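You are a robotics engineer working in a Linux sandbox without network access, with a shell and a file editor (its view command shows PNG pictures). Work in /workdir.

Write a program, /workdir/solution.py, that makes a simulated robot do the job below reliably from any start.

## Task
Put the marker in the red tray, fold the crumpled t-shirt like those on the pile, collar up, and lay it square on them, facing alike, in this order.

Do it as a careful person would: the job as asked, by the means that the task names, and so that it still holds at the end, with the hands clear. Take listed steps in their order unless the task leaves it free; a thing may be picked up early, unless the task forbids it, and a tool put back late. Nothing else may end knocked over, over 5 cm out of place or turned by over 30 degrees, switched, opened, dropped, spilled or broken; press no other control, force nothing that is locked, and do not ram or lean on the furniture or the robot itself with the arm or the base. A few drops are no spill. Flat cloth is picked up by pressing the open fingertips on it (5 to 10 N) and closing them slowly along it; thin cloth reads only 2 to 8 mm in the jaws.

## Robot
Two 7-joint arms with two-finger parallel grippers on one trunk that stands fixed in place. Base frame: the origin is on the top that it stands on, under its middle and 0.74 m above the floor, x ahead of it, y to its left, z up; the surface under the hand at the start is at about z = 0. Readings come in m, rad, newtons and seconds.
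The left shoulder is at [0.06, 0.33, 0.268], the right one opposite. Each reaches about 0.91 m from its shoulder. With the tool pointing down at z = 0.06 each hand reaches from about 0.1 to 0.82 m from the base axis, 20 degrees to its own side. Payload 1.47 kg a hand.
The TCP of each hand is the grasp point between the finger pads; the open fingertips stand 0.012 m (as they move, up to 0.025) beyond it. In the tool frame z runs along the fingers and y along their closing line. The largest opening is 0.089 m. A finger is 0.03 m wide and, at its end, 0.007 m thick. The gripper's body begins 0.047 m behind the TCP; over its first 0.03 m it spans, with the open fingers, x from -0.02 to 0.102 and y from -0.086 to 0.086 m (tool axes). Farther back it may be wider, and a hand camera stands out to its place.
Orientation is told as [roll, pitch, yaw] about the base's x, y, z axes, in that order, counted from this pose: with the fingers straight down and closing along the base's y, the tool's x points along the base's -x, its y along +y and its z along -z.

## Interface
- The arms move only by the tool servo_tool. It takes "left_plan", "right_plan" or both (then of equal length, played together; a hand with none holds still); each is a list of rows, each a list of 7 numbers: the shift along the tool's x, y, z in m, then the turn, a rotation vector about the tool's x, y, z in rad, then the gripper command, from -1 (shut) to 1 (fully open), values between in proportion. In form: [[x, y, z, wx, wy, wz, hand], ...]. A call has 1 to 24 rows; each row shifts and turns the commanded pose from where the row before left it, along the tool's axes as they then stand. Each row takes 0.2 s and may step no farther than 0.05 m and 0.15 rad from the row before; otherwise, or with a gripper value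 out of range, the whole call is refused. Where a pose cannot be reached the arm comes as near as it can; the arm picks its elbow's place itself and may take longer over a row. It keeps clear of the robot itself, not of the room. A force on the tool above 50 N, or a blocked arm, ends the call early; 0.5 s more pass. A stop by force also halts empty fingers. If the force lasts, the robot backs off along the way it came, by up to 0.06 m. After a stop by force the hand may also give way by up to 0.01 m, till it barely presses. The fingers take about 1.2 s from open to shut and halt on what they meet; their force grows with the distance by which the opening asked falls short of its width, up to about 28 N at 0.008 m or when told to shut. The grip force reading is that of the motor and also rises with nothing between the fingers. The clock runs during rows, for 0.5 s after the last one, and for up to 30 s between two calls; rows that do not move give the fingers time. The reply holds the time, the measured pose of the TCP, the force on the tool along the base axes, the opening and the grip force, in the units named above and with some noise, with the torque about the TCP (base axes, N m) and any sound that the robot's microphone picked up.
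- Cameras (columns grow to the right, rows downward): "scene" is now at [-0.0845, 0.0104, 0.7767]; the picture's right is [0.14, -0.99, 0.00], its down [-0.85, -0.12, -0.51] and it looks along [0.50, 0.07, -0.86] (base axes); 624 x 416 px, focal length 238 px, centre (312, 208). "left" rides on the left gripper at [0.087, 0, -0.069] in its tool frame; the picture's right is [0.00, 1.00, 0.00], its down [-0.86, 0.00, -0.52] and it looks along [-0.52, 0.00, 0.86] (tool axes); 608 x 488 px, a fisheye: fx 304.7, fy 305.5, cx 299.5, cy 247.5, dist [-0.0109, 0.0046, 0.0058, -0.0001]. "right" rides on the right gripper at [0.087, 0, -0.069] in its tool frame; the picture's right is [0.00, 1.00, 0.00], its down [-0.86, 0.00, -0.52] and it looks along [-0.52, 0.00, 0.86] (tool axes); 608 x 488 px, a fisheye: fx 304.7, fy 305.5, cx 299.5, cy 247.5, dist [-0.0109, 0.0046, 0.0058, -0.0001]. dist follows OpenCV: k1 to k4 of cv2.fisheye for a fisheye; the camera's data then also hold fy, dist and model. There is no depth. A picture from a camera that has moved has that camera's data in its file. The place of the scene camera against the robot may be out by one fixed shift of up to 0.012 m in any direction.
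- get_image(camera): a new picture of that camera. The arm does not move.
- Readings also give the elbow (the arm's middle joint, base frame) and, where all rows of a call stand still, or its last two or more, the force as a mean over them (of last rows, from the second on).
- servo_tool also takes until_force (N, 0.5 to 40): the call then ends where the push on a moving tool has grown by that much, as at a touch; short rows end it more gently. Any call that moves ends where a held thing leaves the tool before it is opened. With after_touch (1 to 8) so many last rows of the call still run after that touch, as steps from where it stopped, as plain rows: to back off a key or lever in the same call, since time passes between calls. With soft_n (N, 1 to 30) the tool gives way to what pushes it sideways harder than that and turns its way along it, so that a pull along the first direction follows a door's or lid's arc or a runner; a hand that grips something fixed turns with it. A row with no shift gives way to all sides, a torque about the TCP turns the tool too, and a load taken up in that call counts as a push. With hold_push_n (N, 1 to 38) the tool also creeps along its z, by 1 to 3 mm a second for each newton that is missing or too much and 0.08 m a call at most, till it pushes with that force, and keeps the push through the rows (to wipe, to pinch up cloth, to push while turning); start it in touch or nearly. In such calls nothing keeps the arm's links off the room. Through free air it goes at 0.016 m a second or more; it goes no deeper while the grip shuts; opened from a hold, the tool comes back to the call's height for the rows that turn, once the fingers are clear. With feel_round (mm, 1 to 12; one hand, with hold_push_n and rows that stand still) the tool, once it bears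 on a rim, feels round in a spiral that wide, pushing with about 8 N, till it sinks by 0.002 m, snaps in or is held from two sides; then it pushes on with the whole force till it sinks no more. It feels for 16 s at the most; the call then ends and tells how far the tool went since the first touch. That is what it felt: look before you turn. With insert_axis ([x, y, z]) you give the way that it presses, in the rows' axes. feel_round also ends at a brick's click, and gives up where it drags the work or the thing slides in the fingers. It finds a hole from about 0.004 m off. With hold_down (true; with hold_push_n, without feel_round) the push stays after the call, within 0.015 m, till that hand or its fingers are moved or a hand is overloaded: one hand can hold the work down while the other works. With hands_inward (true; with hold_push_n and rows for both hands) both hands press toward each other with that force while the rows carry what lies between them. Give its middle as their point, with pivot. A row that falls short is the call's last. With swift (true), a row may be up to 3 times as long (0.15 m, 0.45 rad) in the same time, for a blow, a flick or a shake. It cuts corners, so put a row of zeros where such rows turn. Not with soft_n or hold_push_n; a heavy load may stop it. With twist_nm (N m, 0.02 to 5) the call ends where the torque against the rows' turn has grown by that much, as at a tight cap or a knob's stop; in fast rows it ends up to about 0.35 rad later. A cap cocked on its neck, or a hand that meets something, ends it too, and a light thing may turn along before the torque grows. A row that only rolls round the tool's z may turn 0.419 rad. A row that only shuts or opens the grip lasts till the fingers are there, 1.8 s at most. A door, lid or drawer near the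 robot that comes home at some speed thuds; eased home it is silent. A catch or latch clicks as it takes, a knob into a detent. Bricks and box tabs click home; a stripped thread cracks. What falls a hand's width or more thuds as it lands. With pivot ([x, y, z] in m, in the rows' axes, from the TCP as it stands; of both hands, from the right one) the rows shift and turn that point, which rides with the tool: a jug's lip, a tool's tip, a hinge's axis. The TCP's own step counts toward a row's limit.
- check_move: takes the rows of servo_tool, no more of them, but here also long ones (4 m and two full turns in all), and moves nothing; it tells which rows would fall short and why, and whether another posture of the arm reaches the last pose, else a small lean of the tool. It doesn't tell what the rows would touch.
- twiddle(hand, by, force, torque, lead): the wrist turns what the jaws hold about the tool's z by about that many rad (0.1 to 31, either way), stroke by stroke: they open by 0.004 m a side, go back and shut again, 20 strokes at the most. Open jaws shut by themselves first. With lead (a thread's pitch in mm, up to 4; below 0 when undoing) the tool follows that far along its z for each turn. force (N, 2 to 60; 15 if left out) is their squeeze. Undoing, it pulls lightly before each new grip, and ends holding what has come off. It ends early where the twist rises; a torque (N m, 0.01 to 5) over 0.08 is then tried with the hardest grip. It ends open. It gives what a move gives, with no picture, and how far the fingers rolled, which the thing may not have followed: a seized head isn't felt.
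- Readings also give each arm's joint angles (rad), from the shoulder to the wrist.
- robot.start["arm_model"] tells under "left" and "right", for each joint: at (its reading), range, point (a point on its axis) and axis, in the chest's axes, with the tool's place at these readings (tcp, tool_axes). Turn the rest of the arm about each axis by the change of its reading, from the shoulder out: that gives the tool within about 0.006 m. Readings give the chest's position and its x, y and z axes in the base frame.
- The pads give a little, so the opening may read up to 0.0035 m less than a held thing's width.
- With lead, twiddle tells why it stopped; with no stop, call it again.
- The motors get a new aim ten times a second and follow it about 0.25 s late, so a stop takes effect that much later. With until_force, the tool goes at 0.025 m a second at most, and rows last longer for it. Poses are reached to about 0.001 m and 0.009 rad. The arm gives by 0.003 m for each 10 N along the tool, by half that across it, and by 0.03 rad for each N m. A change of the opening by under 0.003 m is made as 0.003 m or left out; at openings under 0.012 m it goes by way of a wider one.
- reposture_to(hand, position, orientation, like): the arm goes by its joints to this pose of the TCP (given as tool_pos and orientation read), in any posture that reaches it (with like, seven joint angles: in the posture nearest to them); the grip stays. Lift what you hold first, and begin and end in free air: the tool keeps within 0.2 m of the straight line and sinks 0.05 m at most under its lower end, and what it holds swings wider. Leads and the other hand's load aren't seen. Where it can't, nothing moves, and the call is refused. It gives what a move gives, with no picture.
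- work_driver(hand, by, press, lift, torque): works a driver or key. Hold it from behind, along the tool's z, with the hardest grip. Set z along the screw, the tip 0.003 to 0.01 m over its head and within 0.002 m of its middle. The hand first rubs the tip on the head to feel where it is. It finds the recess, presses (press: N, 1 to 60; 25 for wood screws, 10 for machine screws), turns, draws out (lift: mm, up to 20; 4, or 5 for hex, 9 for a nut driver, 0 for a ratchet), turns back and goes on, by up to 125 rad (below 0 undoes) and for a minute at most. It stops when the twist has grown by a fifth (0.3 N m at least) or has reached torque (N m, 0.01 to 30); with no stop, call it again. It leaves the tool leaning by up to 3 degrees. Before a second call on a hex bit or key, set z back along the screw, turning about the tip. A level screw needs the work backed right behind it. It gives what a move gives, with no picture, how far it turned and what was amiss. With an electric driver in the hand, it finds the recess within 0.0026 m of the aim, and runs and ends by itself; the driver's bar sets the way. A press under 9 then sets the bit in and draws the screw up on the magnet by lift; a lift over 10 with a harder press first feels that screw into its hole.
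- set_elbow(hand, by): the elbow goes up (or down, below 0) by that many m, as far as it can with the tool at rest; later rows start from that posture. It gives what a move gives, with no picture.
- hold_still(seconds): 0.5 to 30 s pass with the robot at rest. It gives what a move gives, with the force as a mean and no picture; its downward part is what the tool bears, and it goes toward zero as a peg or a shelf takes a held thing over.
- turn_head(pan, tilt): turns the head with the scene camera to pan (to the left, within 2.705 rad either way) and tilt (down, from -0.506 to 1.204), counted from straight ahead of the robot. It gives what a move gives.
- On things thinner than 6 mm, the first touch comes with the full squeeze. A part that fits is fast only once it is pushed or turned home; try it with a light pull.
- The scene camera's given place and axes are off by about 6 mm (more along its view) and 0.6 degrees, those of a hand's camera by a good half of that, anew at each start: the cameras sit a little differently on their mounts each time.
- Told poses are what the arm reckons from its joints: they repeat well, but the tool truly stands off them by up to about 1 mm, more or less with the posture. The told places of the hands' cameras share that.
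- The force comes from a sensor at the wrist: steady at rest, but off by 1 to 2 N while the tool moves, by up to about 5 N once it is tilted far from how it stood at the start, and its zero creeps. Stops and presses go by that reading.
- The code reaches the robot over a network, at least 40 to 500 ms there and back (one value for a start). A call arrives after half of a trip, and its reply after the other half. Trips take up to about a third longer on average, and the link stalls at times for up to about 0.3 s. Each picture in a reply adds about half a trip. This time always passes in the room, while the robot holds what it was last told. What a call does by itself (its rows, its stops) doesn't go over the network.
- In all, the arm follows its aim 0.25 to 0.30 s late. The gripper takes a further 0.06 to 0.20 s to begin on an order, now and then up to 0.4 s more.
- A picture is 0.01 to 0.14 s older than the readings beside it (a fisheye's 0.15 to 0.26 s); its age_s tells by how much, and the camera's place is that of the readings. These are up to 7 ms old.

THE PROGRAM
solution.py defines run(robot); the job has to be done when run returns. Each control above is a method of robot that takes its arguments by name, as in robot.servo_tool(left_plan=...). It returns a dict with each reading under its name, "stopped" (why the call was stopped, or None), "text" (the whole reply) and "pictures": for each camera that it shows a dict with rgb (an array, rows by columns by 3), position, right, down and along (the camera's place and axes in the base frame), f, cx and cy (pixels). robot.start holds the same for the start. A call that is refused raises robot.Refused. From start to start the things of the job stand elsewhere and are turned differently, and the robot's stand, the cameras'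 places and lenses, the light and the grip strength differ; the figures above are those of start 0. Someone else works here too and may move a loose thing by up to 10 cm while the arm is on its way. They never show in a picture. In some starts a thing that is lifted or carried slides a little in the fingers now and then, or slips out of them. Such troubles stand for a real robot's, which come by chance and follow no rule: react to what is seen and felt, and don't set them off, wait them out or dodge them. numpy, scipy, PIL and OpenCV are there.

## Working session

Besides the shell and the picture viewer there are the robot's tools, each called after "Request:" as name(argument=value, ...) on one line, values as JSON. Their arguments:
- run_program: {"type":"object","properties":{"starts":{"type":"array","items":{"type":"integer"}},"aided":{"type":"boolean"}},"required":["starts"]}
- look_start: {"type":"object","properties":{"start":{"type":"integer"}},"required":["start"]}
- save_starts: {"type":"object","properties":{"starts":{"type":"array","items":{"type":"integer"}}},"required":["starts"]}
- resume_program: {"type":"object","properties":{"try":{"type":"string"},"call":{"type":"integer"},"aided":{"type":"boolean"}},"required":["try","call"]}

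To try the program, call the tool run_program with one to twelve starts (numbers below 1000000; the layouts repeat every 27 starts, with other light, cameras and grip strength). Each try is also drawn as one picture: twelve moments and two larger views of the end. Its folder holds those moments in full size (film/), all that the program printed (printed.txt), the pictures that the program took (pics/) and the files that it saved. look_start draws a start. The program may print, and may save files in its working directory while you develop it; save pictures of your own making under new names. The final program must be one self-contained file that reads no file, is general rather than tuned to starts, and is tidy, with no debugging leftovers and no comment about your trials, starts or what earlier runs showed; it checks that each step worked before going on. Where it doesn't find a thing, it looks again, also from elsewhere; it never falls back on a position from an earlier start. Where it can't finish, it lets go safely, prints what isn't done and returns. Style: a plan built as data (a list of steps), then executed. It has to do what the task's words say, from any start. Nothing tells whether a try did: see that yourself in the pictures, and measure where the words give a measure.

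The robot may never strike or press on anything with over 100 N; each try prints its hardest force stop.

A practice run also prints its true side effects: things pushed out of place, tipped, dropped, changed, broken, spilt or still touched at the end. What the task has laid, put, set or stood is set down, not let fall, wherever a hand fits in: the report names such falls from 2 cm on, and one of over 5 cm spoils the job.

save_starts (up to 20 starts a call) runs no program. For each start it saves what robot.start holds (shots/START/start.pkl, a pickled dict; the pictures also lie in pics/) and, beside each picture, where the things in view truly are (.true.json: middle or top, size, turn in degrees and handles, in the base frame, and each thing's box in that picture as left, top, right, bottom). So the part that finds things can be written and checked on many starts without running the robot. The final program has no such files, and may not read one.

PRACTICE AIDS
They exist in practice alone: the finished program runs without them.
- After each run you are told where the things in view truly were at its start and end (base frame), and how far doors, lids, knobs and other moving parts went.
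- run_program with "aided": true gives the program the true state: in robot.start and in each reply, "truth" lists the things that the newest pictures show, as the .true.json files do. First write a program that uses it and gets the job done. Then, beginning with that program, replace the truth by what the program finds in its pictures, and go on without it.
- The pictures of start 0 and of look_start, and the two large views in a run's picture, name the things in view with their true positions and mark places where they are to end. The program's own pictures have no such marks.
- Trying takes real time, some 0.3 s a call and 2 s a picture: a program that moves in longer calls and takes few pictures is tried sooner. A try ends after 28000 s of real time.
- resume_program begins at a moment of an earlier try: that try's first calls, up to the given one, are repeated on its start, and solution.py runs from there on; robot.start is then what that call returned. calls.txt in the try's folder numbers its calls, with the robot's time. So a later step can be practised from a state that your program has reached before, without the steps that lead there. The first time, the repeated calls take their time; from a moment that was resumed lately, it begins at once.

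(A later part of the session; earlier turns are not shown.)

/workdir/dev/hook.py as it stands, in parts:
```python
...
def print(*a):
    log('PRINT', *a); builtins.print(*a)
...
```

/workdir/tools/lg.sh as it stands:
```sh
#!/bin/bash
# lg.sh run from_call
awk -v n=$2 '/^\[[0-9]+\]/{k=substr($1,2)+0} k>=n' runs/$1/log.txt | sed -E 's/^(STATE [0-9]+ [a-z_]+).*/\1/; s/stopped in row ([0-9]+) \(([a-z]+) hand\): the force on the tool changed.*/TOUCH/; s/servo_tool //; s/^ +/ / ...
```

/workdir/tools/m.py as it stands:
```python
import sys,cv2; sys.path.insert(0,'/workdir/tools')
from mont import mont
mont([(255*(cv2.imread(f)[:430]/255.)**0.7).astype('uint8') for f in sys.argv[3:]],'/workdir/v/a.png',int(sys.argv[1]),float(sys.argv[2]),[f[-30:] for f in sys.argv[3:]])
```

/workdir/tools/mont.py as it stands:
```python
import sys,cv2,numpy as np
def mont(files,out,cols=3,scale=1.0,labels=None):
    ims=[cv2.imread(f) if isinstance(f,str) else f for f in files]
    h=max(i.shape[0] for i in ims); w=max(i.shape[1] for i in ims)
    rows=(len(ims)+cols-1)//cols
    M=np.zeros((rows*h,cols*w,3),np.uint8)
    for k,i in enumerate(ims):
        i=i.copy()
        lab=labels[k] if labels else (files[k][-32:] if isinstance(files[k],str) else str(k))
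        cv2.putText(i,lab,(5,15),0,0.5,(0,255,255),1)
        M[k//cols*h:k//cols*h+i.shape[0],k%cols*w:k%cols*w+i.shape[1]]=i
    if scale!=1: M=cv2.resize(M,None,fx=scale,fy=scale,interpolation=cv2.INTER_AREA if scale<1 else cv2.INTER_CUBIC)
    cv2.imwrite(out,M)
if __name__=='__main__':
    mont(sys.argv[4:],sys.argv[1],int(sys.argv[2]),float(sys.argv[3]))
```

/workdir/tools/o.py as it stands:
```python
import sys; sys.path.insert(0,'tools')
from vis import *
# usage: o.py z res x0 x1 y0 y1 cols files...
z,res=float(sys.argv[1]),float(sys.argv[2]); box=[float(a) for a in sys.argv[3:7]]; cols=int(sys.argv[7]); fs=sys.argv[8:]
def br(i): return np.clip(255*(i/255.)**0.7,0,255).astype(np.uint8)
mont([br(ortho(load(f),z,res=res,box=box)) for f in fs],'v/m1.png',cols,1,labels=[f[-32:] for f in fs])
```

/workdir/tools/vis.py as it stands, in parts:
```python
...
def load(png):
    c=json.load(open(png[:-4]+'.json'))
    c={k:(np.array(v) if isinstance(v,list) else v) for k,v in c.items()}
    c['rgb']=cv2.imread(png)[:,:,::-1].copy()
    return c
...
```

View /workdir/runs/017_start14/film.png

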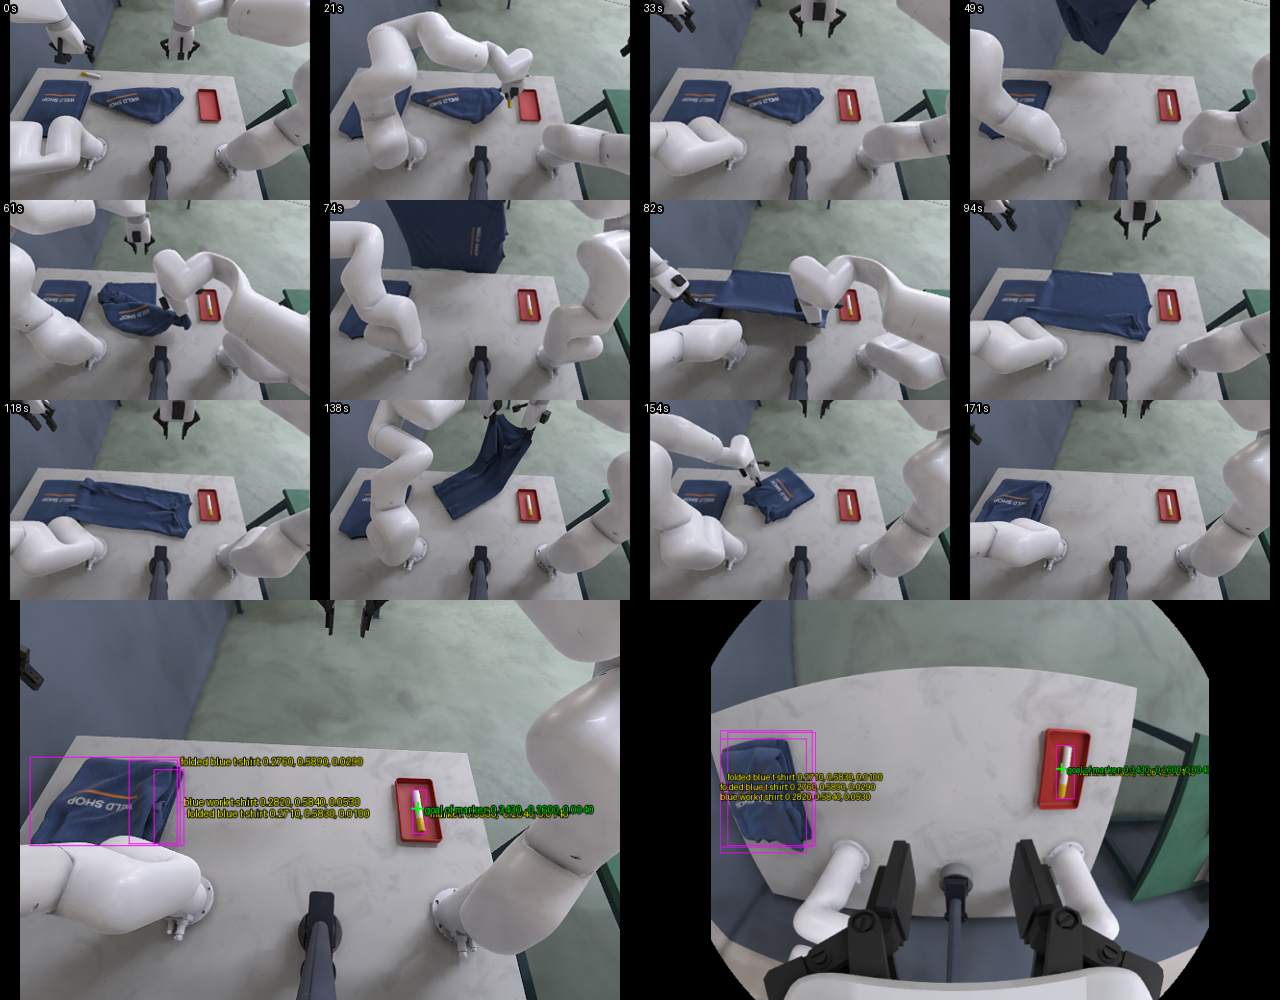

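```bash
cd /workdir; ls runs/017_start14/*.png | tr '\n' ' ' | sed 's/runs\/017_start14\///g'; echo; ls runs/017_start4/*.png | tr '\n' ' ' | sed 's/runs\/017_start4\///g'; echo; grep STATE runs/017_start14/log.txt | cut -c1-30 | tr '\n' ' '; bash tools/lg.sh 017_start14 60 | cut -c1-170 | tail -48;  bash tools/lg.sh 017_start4 52 | cut -c1-170 | head -44
```

```text
c003_left.png c004_right.png c005_left.png c007_left.png c013_right.png c018_left.png c020_right.png c021_left.png c027_scene.png c029_scene.png c033_left.png c034_scene.png c042_scene.png c046_right.png c048_scene.png c052_left.png c053_right.png c061_left.png c062_right.png c068_scene.png c069_left.png c070_right.png c074_left.png c075_right.png c081_right.png c083_right.png c085_right.png c088_left.png film.png 
c003_left.png c004_right.png c005_left.png c007_left.png c013_right.png c018_left.png c020_right.png c021_left.png c027_scene.png c029_scene.png c033_left.png c034_scene.png c042_scene.png c046_right.png c048_scene.png c051_left.png c052_right.png c061_left.png c062_right.png film.png 
STATE 0 get_ready ({'edge': No STATE 2 survey ({'edge': None, STATE 4 pick_marker ({'edge':  STATE 11 put_marker ({'edge':  STATE 17 check_marker ({'edge' STATE 18 take_heap ({'edge': 0 STATE 25 shake_out ({'edge': 0 STATE 32 take_hem ({'edge': 0. STATE 37 spread ({'edge': 0.57 STATE 45 fold_near_side ({'edg STATE 51 look_at_far_side ({'e STATE 53 haul_in ({'edge': 0.5 STATE 53 fold_far_side ({'edge STATE 60 lift_shoulders ({'edg STATE 67 fold_in_half ({'edge' STATE 73 measure_packet ({'edg STATE 75 tow_to_pile ({'edge': STATE 88 end ({'edge': 0.57266 [70] pic c070_right 0.165
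 TRUTH {'top_z': 0.323,'own_corners': [[0.287,0.2,0.007],[0.378,0.276,0.02],[0.64,0.019,0.121],[0.578,-0.131,0.196]],'neck': [0.652,-0.138,0.294]}
PRINT hem [0.3207 0.2316] 129.3236764515648 1.0
[71] rows=21 t=144.3 real=994 
 l [0.3814,0.325,0.0541] [-0.0,0.0,-141.0] F [-0.2,-0.5,-0.2] w 0.0024 E 0.0751
 r [0.2166,0.19,0.054] [-0.0,-0.0,-141.0] F [0.2,-0.2,0.4] w 0.0032 E 0.123
PRINT ease 0.2497707711949746
PRINT ease 0.2497707711949746
[72] rows=1 t=145.9 real=1012 
 l [0.3807,0.3254,0.0537] [0.0,0.0,-141.0] F [-0.2,-0.2,0.2] w 0.0491 E 0.0751
 r [0.2164,0.19,0.0542] [0.0,-0.0,-141.0] F [-0.1,-0.1,0.5] w 0.05 E 0.123
[73] rows=15 t=149.6 real=1037 
 l [0.3993,0.4394,0.4438] [0.0,2.0,180.0] F [0.0,-0.7,-0.7] w 0.0491 E -0.0059
 r [0.3787,-0.0311,0.4438] [-0.0,3.0,180.0] F [-0.2,-0.4,0.0] w 0.05 E 0.0781
STATE 73 measure_packet
[74] pic c074_left 0.204
 TRUTH {'top_z': 0.052,'own_corners': [[0.278,0.208,0.006],[0.369,0.287,0.011],[0.48,0.24,0.02],[0.298,0.075,0.017]],'neck': [0.293,0.268,0.019]}
[75] pic c075_right 0.154
PRINT packet [0.3877 0.1524] -49.81695130479051 0.3526 0.2846
STATE 75 tow_to_pile
[76] rows=2 t=151.1 real=1042 
 r [0.4596,-0.0214,0.4735] [-2.0,2.0,180.0] F [-0.1,0.3,-0.2] w 0.05 E 0.144
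[77] rows=10 t=153.7 real=1045 
 l [0.4381,0.2809,0.0737] [0.0,0.0,130.0] F [0.0,0.4,0.1] w 0.0608 E 0.1099
[78] rows=3 t=156.5 real=1070 TOUCH
 l [0.44,0.2814,0.032] [0.0,0.0,130.0] F [0.3,0.0,2.6] w 0.0608 E 0.1399
[79] rows=2 t=158.6 real=1106 
 l [0.4403,0.2806,0.0331] [0.0,0.0,130.0] F [-0.9,-2.1,8.2] w 0.0071 E 0.1389
PRINT tow [([0.422,0.328],np.float64(-41.4)),([0.405,0.372],np.float64(-34.5)),([0.388,0.415],np.float64(-28.8)),([0.37,0.455],np.float64(-24.0)),([0.351,0.494],np.float6
[80] rows=14 t=162.0 real=1152 
 l [0.3304,0.53,0.1225] [-0.0,-0.0,164.0] F [0.0,-0.5,-0.7] w 0.0069 E -0.0439
[81] pic c081_right 0.178
 TRUTH {'top_z': 0.13,'own_corners': [[0.244,0.409,0.016],[0.275,0.517,0.072],[0.385,0.527,0.095],[0.33,0.306,0.018]],'neck': [0.248,0.453,0.041]}
[82] rows=8 t=164.4 real=1184 
 l [0.2477,0.659,0.0983] [-0.0,-0.0,175.0] F [-0.2,-1.4,-0.3] w 0.0069 E -0.0508
[83] pic c083_right 0.155
 TRUTH {'top_z': 0.106,'own_corners': [[0.188,0.499,0.049],[0.198,0.629,0.058],[0.305,0.662,0.076],[0.29,0.415,0.022]],'neck': [0.194,0.547,0.041]}
[84] rows=4 t=166.1 real=1208 
 l [0.2039,0.712,0.0812] [0.0,-0.0,180.0] F [0.9,-1.9,1.4] w 0.0069 E -0.0509
[85] pic c085_right 0.185
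 TRUTH {'top_z': 0.088,'own_corners': [[0.157,0.547,0.048],[0.159,0.676,0.054],[0.261,0.721,0.062],[0.265,0.459,0.058]],'neck': [0.161,0.595,0.041]}
[86] rows=1 t=167.8 real=1229 
 l [0.2029,0.7122,0.0807] [-0.0,-0.0,180.0] F [0.0,0.0,0.1] w 0.0603 E -0.0512
[87] rows=10 t=171.2 real=1242 
 l [0.362,0.5903,0.4051] [-0.0,4.0,-180.0] F [-0.4,-0.2,0.8] w 0.0603 E -0.0159
[88] pic c088_left 0.201
 TRUTH {'top_z': 0.084,'own_corners': [[0.156,0.547,0.048],[0.158,0.673,0.056],[0.262,0.722,0.059],[0.265,0.459,0.058]],'neck': [0.16,0.594,0.041]}
STATE 88 end
[52] pic c052_right 0.221
 TRUTH {'top_z': 0.061,'own_corners': [[0.212,0.577,0.048],[0.476,0.56,-0.056],[0.489,0.021,-0.142],[0.235,0.012,0.008]],'neck': [0.249,-0.067,0.002]}
PRINT far side [ 0.2566 -0.0898] 86.95745940197415 1.0 [0.1364 0.1318]
STATE 52 haul_in
PRINT short {'left': np.float64(0.07482588261938625),'right': np.float64(0.15178124525503756)}
[53] rows=15 t=112.9 real=693 
 l [0.3245,0.543,0.0839] [0.0,-0.0,-93.0] F [-0.6,-0.4,-0.2] w 0.0403 E 0.0421
 r [0.3502,-0.0247,0.0847] [0.0,0.0,87.0] F [0.1,0.3,0.0] w 0.041 E 0.121
[54] rows=4 t=114.8 real=702 TOUCH
 l [0.3246,0.5435,0.0664] [0.0,-0.0,-93.0] F [-0.2,-0.7,3.3] w 0.0396 E 0.061
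[55] rows=4 t=118.4 real=725 TOUCH
 r [0.3511,-0.024,0.0269] [-0.0,0.0,87.0] F [0.1,0.3,2.4] w 0.0392 E 0.165
[56] rows=2 t=124.5 real=780 
 l [0.3255,0.5439,0.0671] [1.0,0.0,-93.0] F [0.0,-0.7,4.4] w 0.0058 E 0.0599
 r [0.3501,-0.0243,0.0273] [-0.0,-0.0,87.0] F [0.0,0.5,4.3] w 0.0047 E 0.1642
[57] rows=9 t=127.2 real=813 
 l [0.2159,0.5488,0.0951] [-2.0,-3.0,-93.0] F [-0.2,-0.6,-0.1] w 0.005 E -0.048
 r [0.1877,-0.0178,0.0557] [0.0,0.0,87.0] F [0.2,0.3,-0.1] w 0.0043 E 0.0519
PRINT ease 0.45897200593830323
[58] rows=1 t=128.2 real=826 
 l [0.2168,0.5478,0.0953] [-3.0,-4.0,-93.0] F [-0.2,-0.4,-0.1] w 0.005 E -0.0439
 r [0.1883,-0.015,0.0557] [0.0,0.0,87.0] F [0.1,-0.1,0.0] w 0.0043 E 0.055
PRINT ease 0.15693964765005514
[59] rows=1 t=129.8 real=843 
 l [0.2169,0.5473,0.0952] [-3.0,-4.0,-93.0] F [-0.5,-0.1,-0.1] w 0.0497 E -0.0439
 r [0.1883,-0.015,0.0557] [0.0,0.0,87.0] F [-0.1,0.1,-0.2] w 0.0497 E 0.055
[60] rows=20 t=134.6 real=860 
 l [0.3995,0.4394,0.4444] [0.0,2.0,180.0] F [-0.4,-0.4,-0.2] w 0.0497 E -0.005
 r [0.3791,-0.0293,0.4435] [-0.0,3.0,-180.0] F [-0.2,-0.1,-0.2] w 0.0497 E 0.0728
[61] pic c061_left 0.255
 TRUTH {'top_z': 0.08,'own_corners': [[0.226,0.573,0.047],[0.395,0.557,0.003],[0.441,-0.007,0.005],[0.229,0.016,0.007]],'neck': [0.238,-0.073,0.002]}
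[62] pic c062_right 0.238
PRINT hauled {'left': np.float64(0.11),'right': np.float64(0.16178124525503756)} {'left': array([0.3253,0.5424]),'right': array([ 0.3502,-0.0247])} [ 0.0666 -0.0693] 80.1
STATE 62 fold_far_side
[63] rows=15 t=139.6 real=870 
 l [0.4037,0.516,0.0685] [-0.0,0.0,-100.0] F [-0.1,-0.2,0.0] w 0.0407 E 0.1169
 r [0.4207,0.0152,0.0692] [0.0,0.0,80.0] F [-0.2,-0.1,-0.6] w 0.0403 E 0.18
[64] rows=3 t=142.5 real=892 TOUCH
 l [0.4045,0.5163,0.027] [-0.0,0.0,-100.0] F [-0.1,-0.1,2.1] w 0.0407 E 0.156
[65] rows=3 t=145.4 real=923 TOUCH
 r [0.4211,0.0159,0.0269] [0.0,0.0,80.0] F [-0.4,0.6,1.8] w 0.0403 E 0.1989
[66] rows=2 t=151.5 real=998 
 l [0.4044,0.5165,0.0274] [-0.0,0.0,-100.0] F [-1.0,-0.1,2.9] w 0.0 E 0.156
 r [0.4214,0.0162,0.0278] [0.0,-0.0,80.0] F [-1.1,0.0,4.4] w 0.0047 E 0.198
```

```bash
cd /workdir && R=runs/017_start14; python3 tools/o.py 0.012 0.00125 0.05 0.62 -0.2 0.6 2 $R/c061_left.png $R/c062_right.png $R/c074_left.png $R/c075_right.png runs/017_start4/c061_left.png runs/017_start4/c062_right.png; cp v/m1.png v/m2.png; python3 tools/m.py 2 1.0 $R/c081_right.png $R/c083_right.png $R/c088_left.png $R/c068_scene.png
```

```text
(no output)
```

View /workdir/v/m2.png

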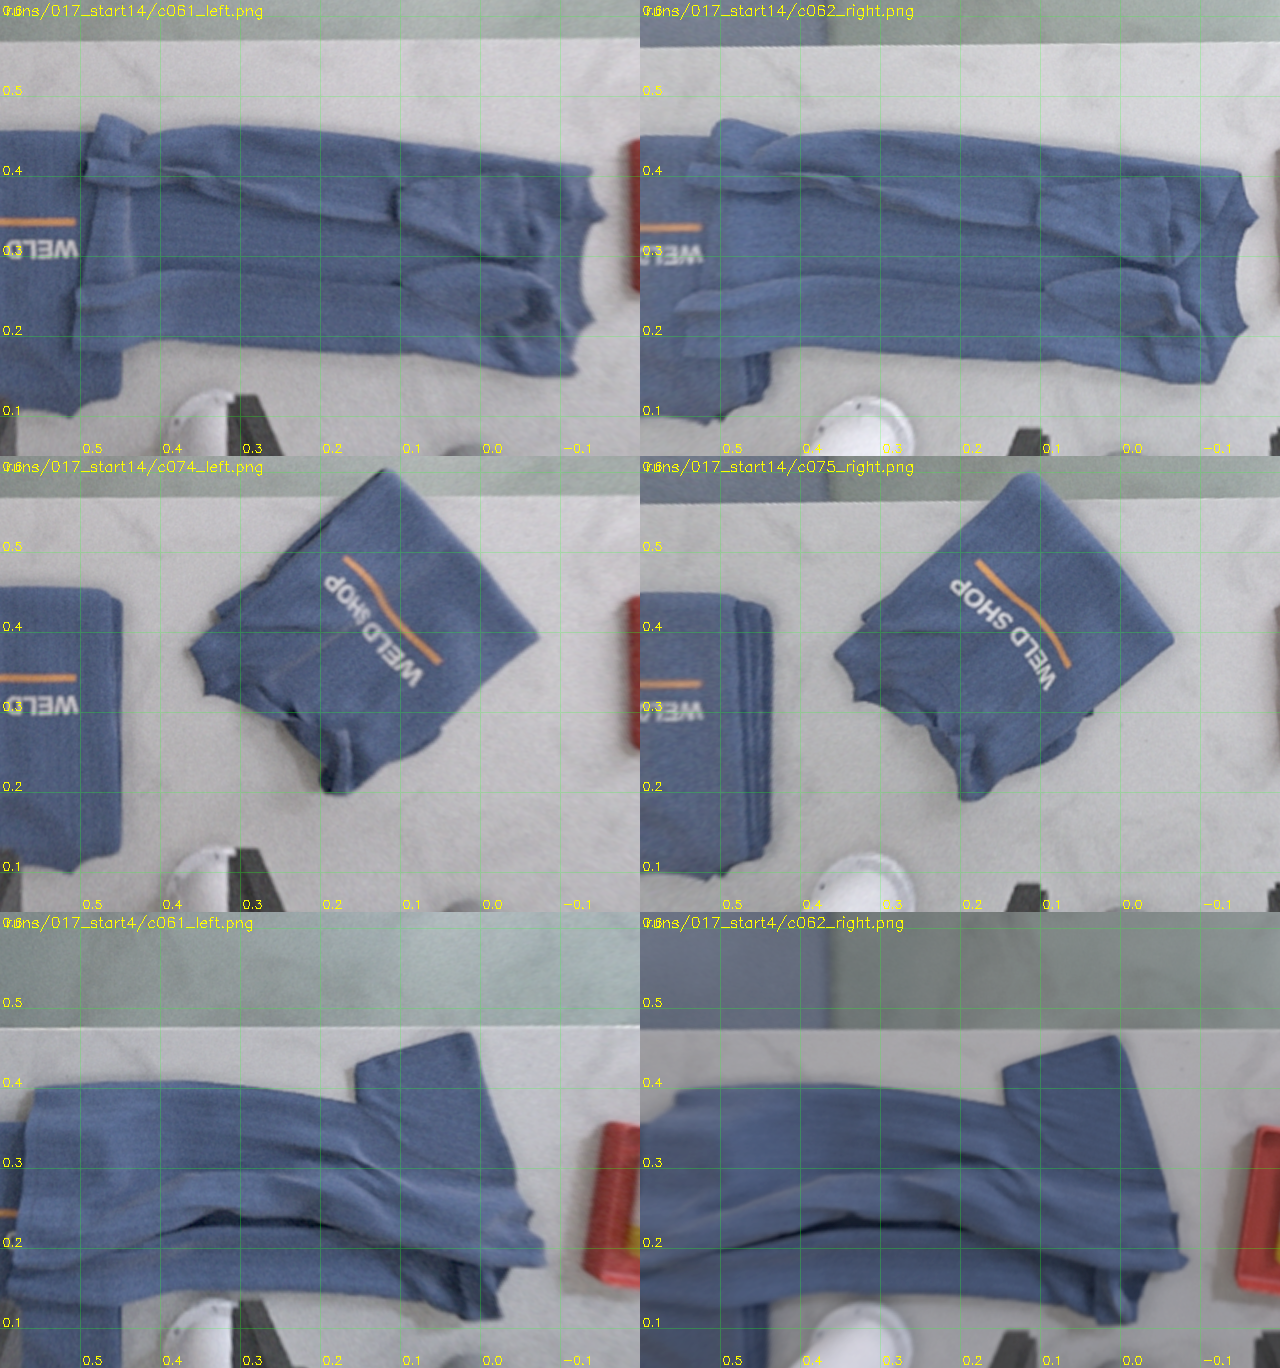

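View /workdir/v/a.png

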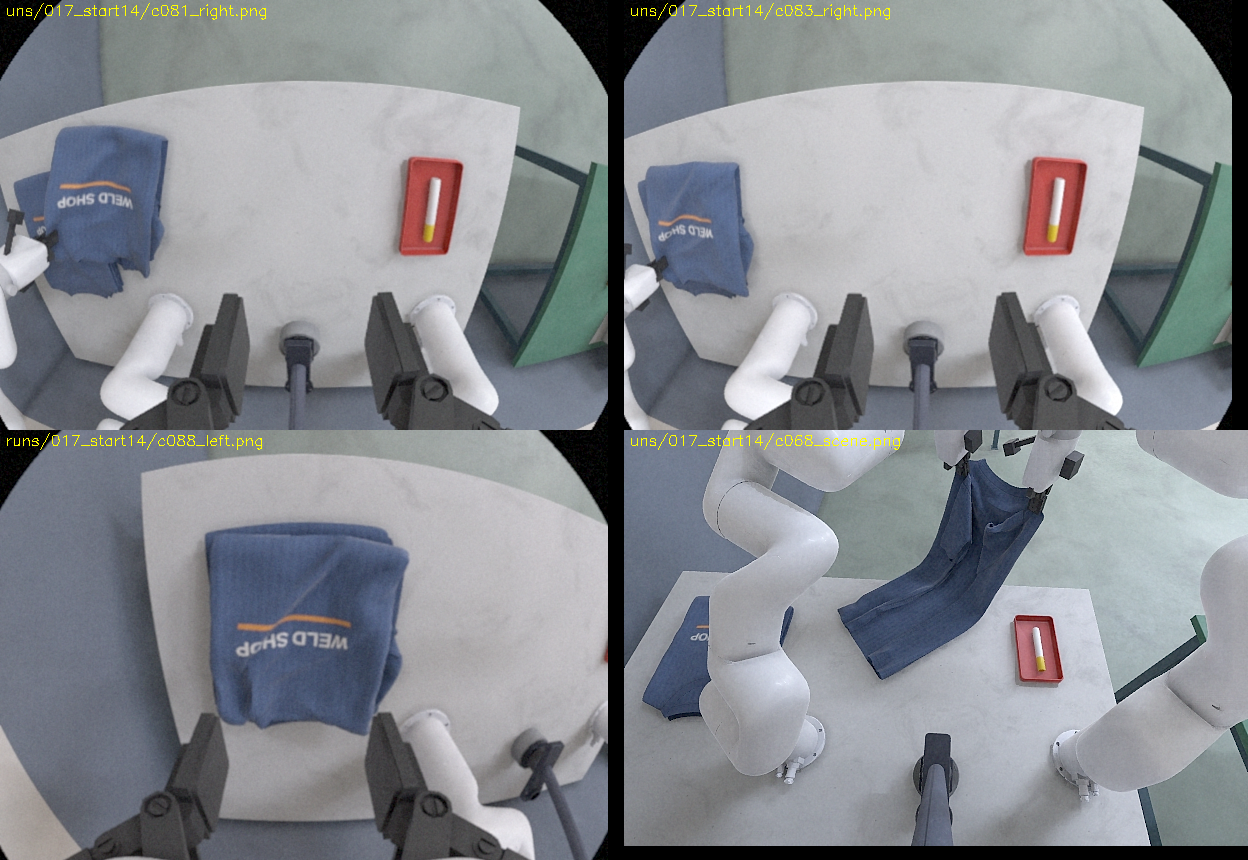

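```bash
cd /workdir && R=runs/017_start14; python3 tools/o.py 0.05 0.0007 0.05 0.52 0.38 0.8 2 $R/c003_left.png $R/c088_left.png; cp v/m1.png v/m2.png;  python3 tools/o.py 0.015 0.0007 0.12 0.6 -0.1 0.4 2 $R/c074_left.png $R/c075_right.png; python3 -c "
import cv2,numpy as np
a=cv2.imread('v/m2.png'); b=cv2.imread('v/m1.png'); w=max(a.shape[1],b.shape[1])
p=lambda i:cv2.copyMakeBorder(i,0,0,0,w-i.shape[1],0)
cv2.imwrite('v/m1.png',np.vstack([p(a),p(b)]))"; bash tools/lg.sh 017_start14 53 | cut -c1-170 | head -42
```

```text
[53] pic c053_right 0.156
 TRUTH {'top_z': 0.069,'own_corners': [[0.262,0.504,0.046],[0.568,0.476,0.01],[0.59,-0.068,-0.057],[0.234,-0.036,0.015]],'neck': [0.265,-0.141,0.002]}
PRINT far side [ 0.2519 -0.1582] 82.9020126412161 1.0 [0.1353 0.1331]
STATE 53 haul_in
PRINT short {'left': np.float64(0.018032223980978285),'right': np.float64(0.060016976938936206)}
STATE 53 fold_far_side
[54] rows=15 t=99.4 real=610 
 l [0.543,0.4441,0.0707] [0.0,0.0,-97.0] F [-0.1,-0.2,0.0] w 0.0405 E 0.2111
 r [0.543,-0.0484,0.0701] [-0.0,0.0,83.0] F [0.1,0.3,0.3] w 0.0412 E 0.222
[55] rows=3 t=102.1 real=621 TOUCH
 l [0.5425,0.445,0.0267] [-0.0,0.0,-97.0] F [0.1,-0.2,1.8] w 0.0405 E 0.2359
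[56] rows=3 t=105.0 real=647 TOUCH
 r [0.5435,-0.0481,0.026] [-1.0,-0.0,83.0] F [0.1,0.4,2.0] w 0.0396 E 0.2382
[57] rows=2 t=107.6 real=677 
 l [0.5431,0.4452,0.0275] [0.0,0.0,-97.0] F [-0.1,-0.3,4.1] w 0.0041 E 0.2349
 r [0.5436,-0.0479,0.0262] [-0.0,0.0,83.0] F [-0.7,-0.2,4.2] w 0.0036 E 0.2388
[58] rows=13 t=110.9 real=711 
 l [0.4185,0.4615,0.0851] [0.0,0.0,-97.0] F [0.0,-0.1,0.2] w 0.0041 E 0.0939
 r [0.3246,-0.0208,0.055] [0.0,0.0,83.0] F [0.2,0.1,0.1] w 0.0036 E 0.121
PRINT ease 0.11715296977468194
PRINT ease 0.11715296977468194
[59] rows=1 t=112.5 real=724 
 l [0.4184,0.4615,0.0851] [0.0,0.0,-97.0] F [0.2,0.0,0.0] w 0.05 E 0.0939
 r [0.3247,-0.0209,0.0547] [0.0,0.0,83.0] F [0.1,-0.1,0.3] w 0.05 E 0.1209
[60] rows=19 t=117.8 real=731 
 l [0.3991,0.4399,0.4442] [-0.0,2.0,180.0] F [-0.2,-0.2,0.0] w 0.05 E -0.0039
 r [0.3802,-0.0282,0.4448] [0.0,3.0,-180.0] F [0.1,0.0,0.0] w 0.05 E 0.08
STATE 60 lift_shoulders
[61] pic c061_left 0.2
 TRUTH {'top_z': 0.069,'own_corners': [[0.272,0.5,0.046],[0.427,0.485,0.058],[0.376,-0.059,0.011],[0.249,-0.037,0.015]],'neck': [0.281,-0.145,0.002]}
[62] pic c062_right 0.16
PRINT strip [ 0.2717 -0.1606] 83.54328666282561 [0.2703 0.2803] {'left': array([ 0.3826,-0.1339]),'right': array([ 0.1696,-0.1098])}
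[63] rows=17 t=123.1 real=744 
 l [0.3817,-0.1338,0.0587] [0.0,0.0,174.0] F [-0.1,0.0,-0.5] w 0.0412 E 0.1599
 r [0.1698,-0.1085,0.0612] [2.0,-1.0,173.0] F [0.0,0.1,0.1] w 0.0412 E 0.005
[64] rows=3 t=125.4 real=760 TOUCH
 l [0.3826,-0.1344,0.0287] [0.0,0.0,174.0] F [0.0,-0.4,1.6] w 0.0412 E 0.167
[65] rows=3 t=127.6 real=782 TOUCH
 r [0.1703,-0.1077,0.0303] [2.0,-1.0,174.0] F [0.5,-0.5,3.2] w 0.04 E 0.0321
[66] rows=2 t=133.4 real=862 
 l [0.3837,-0.134,0.0294] [0.0,0.0,174.0] F [-0.1,1.1,3.6] w 0.0024 E 0.167
 r [0.1707,-0.108,0.03] [2.0,-1.0,174.0] F [0.3,0.5,4.4] w 0.0032 E 0.032
```

View /workdir/v/m1.png

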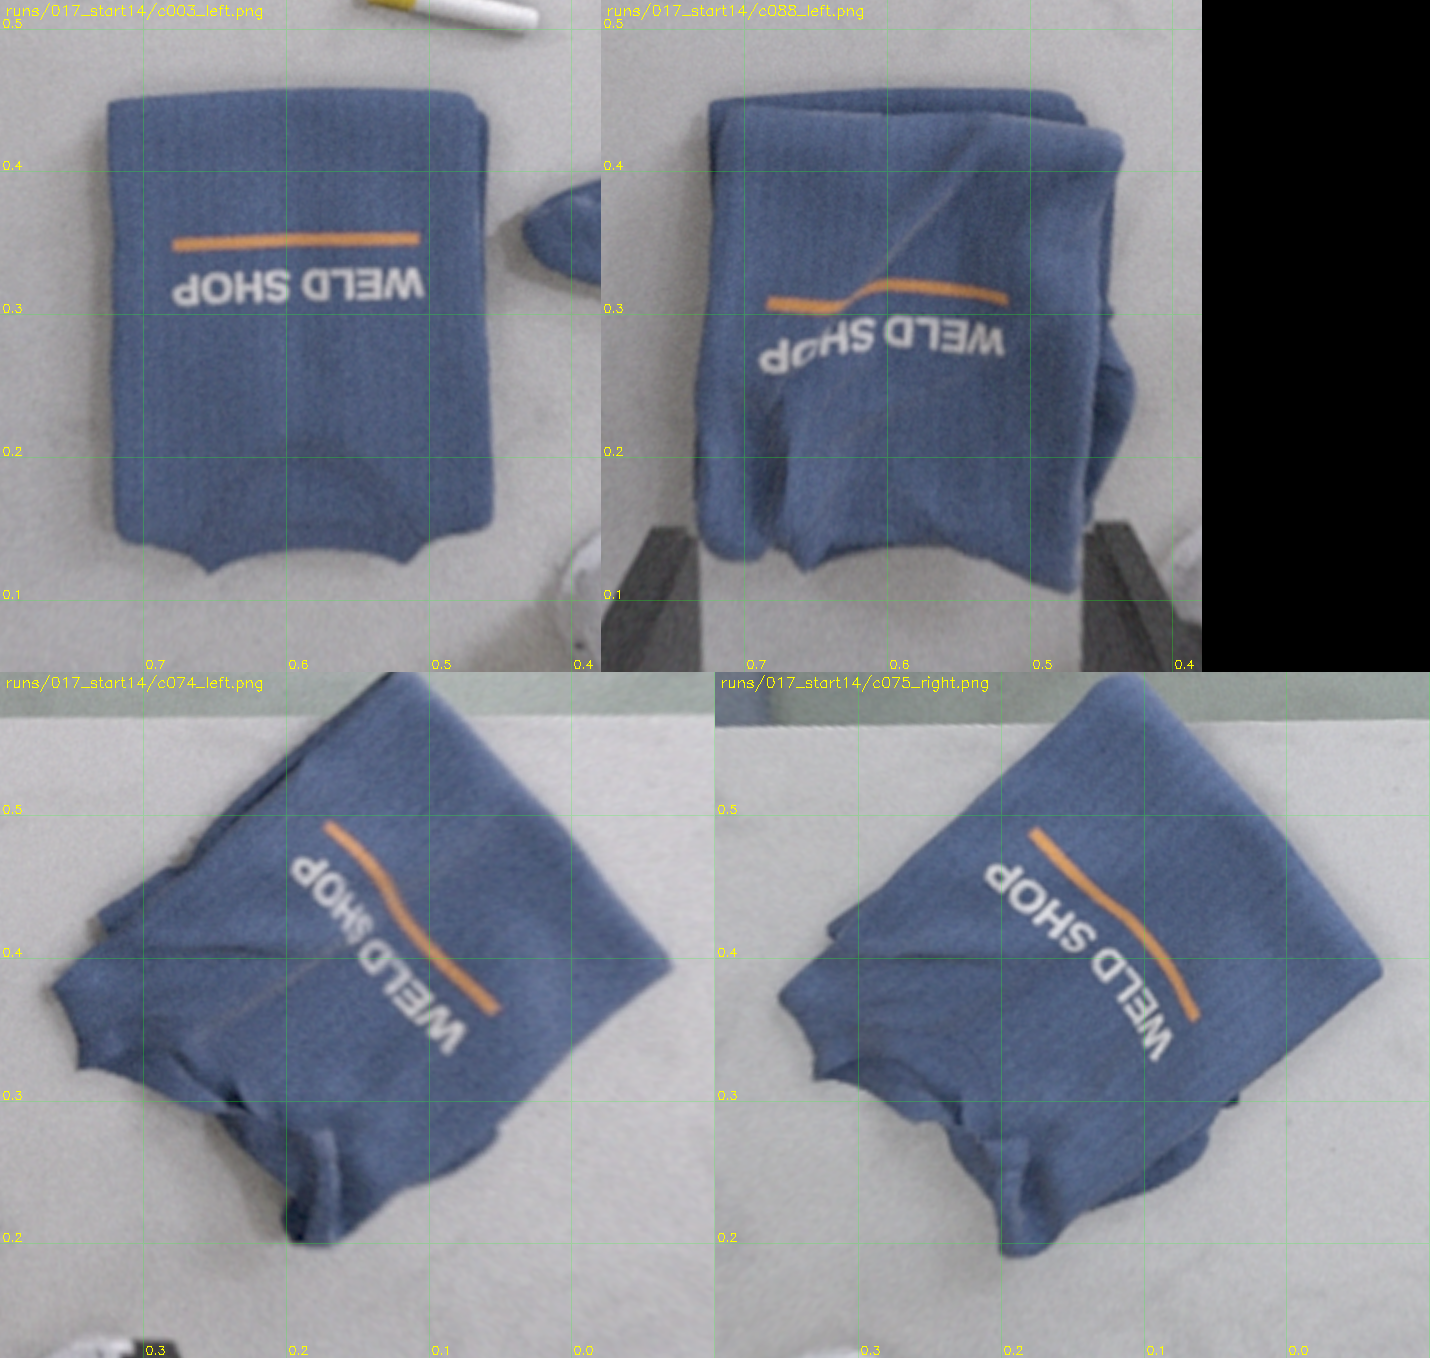

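```bash
cd /workdir && grep -E "^ +r " runs/017_start14/log.txt | awk '{print}' | sed -E 's/F \[.*\] w/w/' | sed -n '8,24p' | cut -c1-150; python3 - <<'EOF'
import pickle
s=pickle.load(open('/workdir/shots/14/start.pkl','rb'))
print([j['range'] for j in s['arm_model']['right']['joints']] if 'joints' in s['arm_model']['right'] else s['arm_model']['right'].keys())
EOF
```

```text
      r [0.1798, -0.0652, 0.2233] [12.0, 9.0, 118.0] w 0.0032 q [0.1, -0.65, 0.87, 2.38, 0.39, 1.49, 1.81] E -0.0931
      r [0.5133, -0.1546, 0.5542] [-10.0, 11.0, 159.0] w 0.0032 q [-0.02, 0.08, 0.43, 1.06, -0.04, 1.75, 0.74] E 0.1301
      r [0.6827, -0.0713, 0.4248] [-17.0, 18.0, 157.0] w 0.0032 q [0.14, 0.44, 0.39, 1.06, -0.21, 1.24, 0.84] E 0.2258
      r [0.683, -0.0709, 0.423] [-17.0, 18.0, 157.0] w 0.0032 q [0.14, 0.45, 0.4, 1.07, -0.21, 1.24, 0.84] E 0.2259
      r [0.3002, -0.0476, 0.0797] [-0.0, 0.0, 130.0] w 0.0032 q [0.33, -0.07, 0.54, 2.59, 0.06, 0.61, 1.69] E 0.0749
      r [0.1558, -0.0447, 0.2283] [4.0, 10.0, 95.0] w 0.0032 q [0.44, -0.56, 0.69, 2.4, 0.3, 1.39, 2.42] E -0.0631
      r [0.1414, -0.0413, 0.1901] [3.0, 8.0, 95.0] w 0.0032 q [0.48, -0.57, 0.74, 2.52, 0.36, 1.25, 2.44] E -0.068
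      r [0.2255, -0.056, 0.0548] [0.0, 0.0, -170.0] w 0.0032 q [0.64, -0.15, 0.41, 2.78, 0.12, 0.5, 0.78] E 0.0512
      r [0.2264, -0.0532, 0.0547] [0.0, 0.0, -170.0] w 0.0032 q [0.64, -0.14, 0.41, 2.77, 0.11, 0.5, 0.78] E 0.053
      r [0.2264, -0.0532, 0.0547] [0.0, 0.0, -170.0] w 0.0504 q [0.64, -0.14, 0.41, 2.77, 0.11, 0.5, 0.78] E 0.053
      r [0.3779, -0.0303, 0.4451] [-0.0, 3.0, 180.0] w 0.0504 q [0.49, -0.11, 0.26, 1.54, -0.01, 1.66, 0.75] E 0.0711
      r [0.543, -0.0484, 0.0701] [-0.0, 0.0, 83.0] w 0.0412 q [0.48, 0.49, 0.05, 1.86, -0.04, 0.79, 2.26] E 0.222
      r [0.5435, -0.0481, 0.026] [-1.0, -0.0, 83.0] w 0.0396 q [0.49, 0.57, 0.04, 1.87, -0.04, 0.69, 2.25] E 0.2382
      r [0.5436, -0.0479, 0.0262] [-0.0, 0.0, 83.0] w 0.0036 q [0.49, 0.58, 0.04, 1.87, -0.04, 0.7, 2.25] E 0.2388
      r [0.3246, -0.0208, 0.055] [0.0, 0.0, 83.0] w 0.0036 q [0.68, 0.12, 0.18, 2.47, -0.04, 0.56, 2.59] E 0.121
      r [0.3247, -0.0209, 0.0547] [0.0, 0.0, 83.0] w 0.05 q [0.68, 0.12, 0.18, 2.47, -0.04, 0.56, 2.59] E 0.1209
      r [0.3802, -0.0282, 0.4448] [0.0, 3.0, -180.0] w 0.05 q [0.73, -0.08, 0.05, 1.51, -0.04, 1.68, 0.77] E 0.08
dict_keys(['at', 'range', 'point', 'axis', 'slides', 'tcp', 'tool_axes'])
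```

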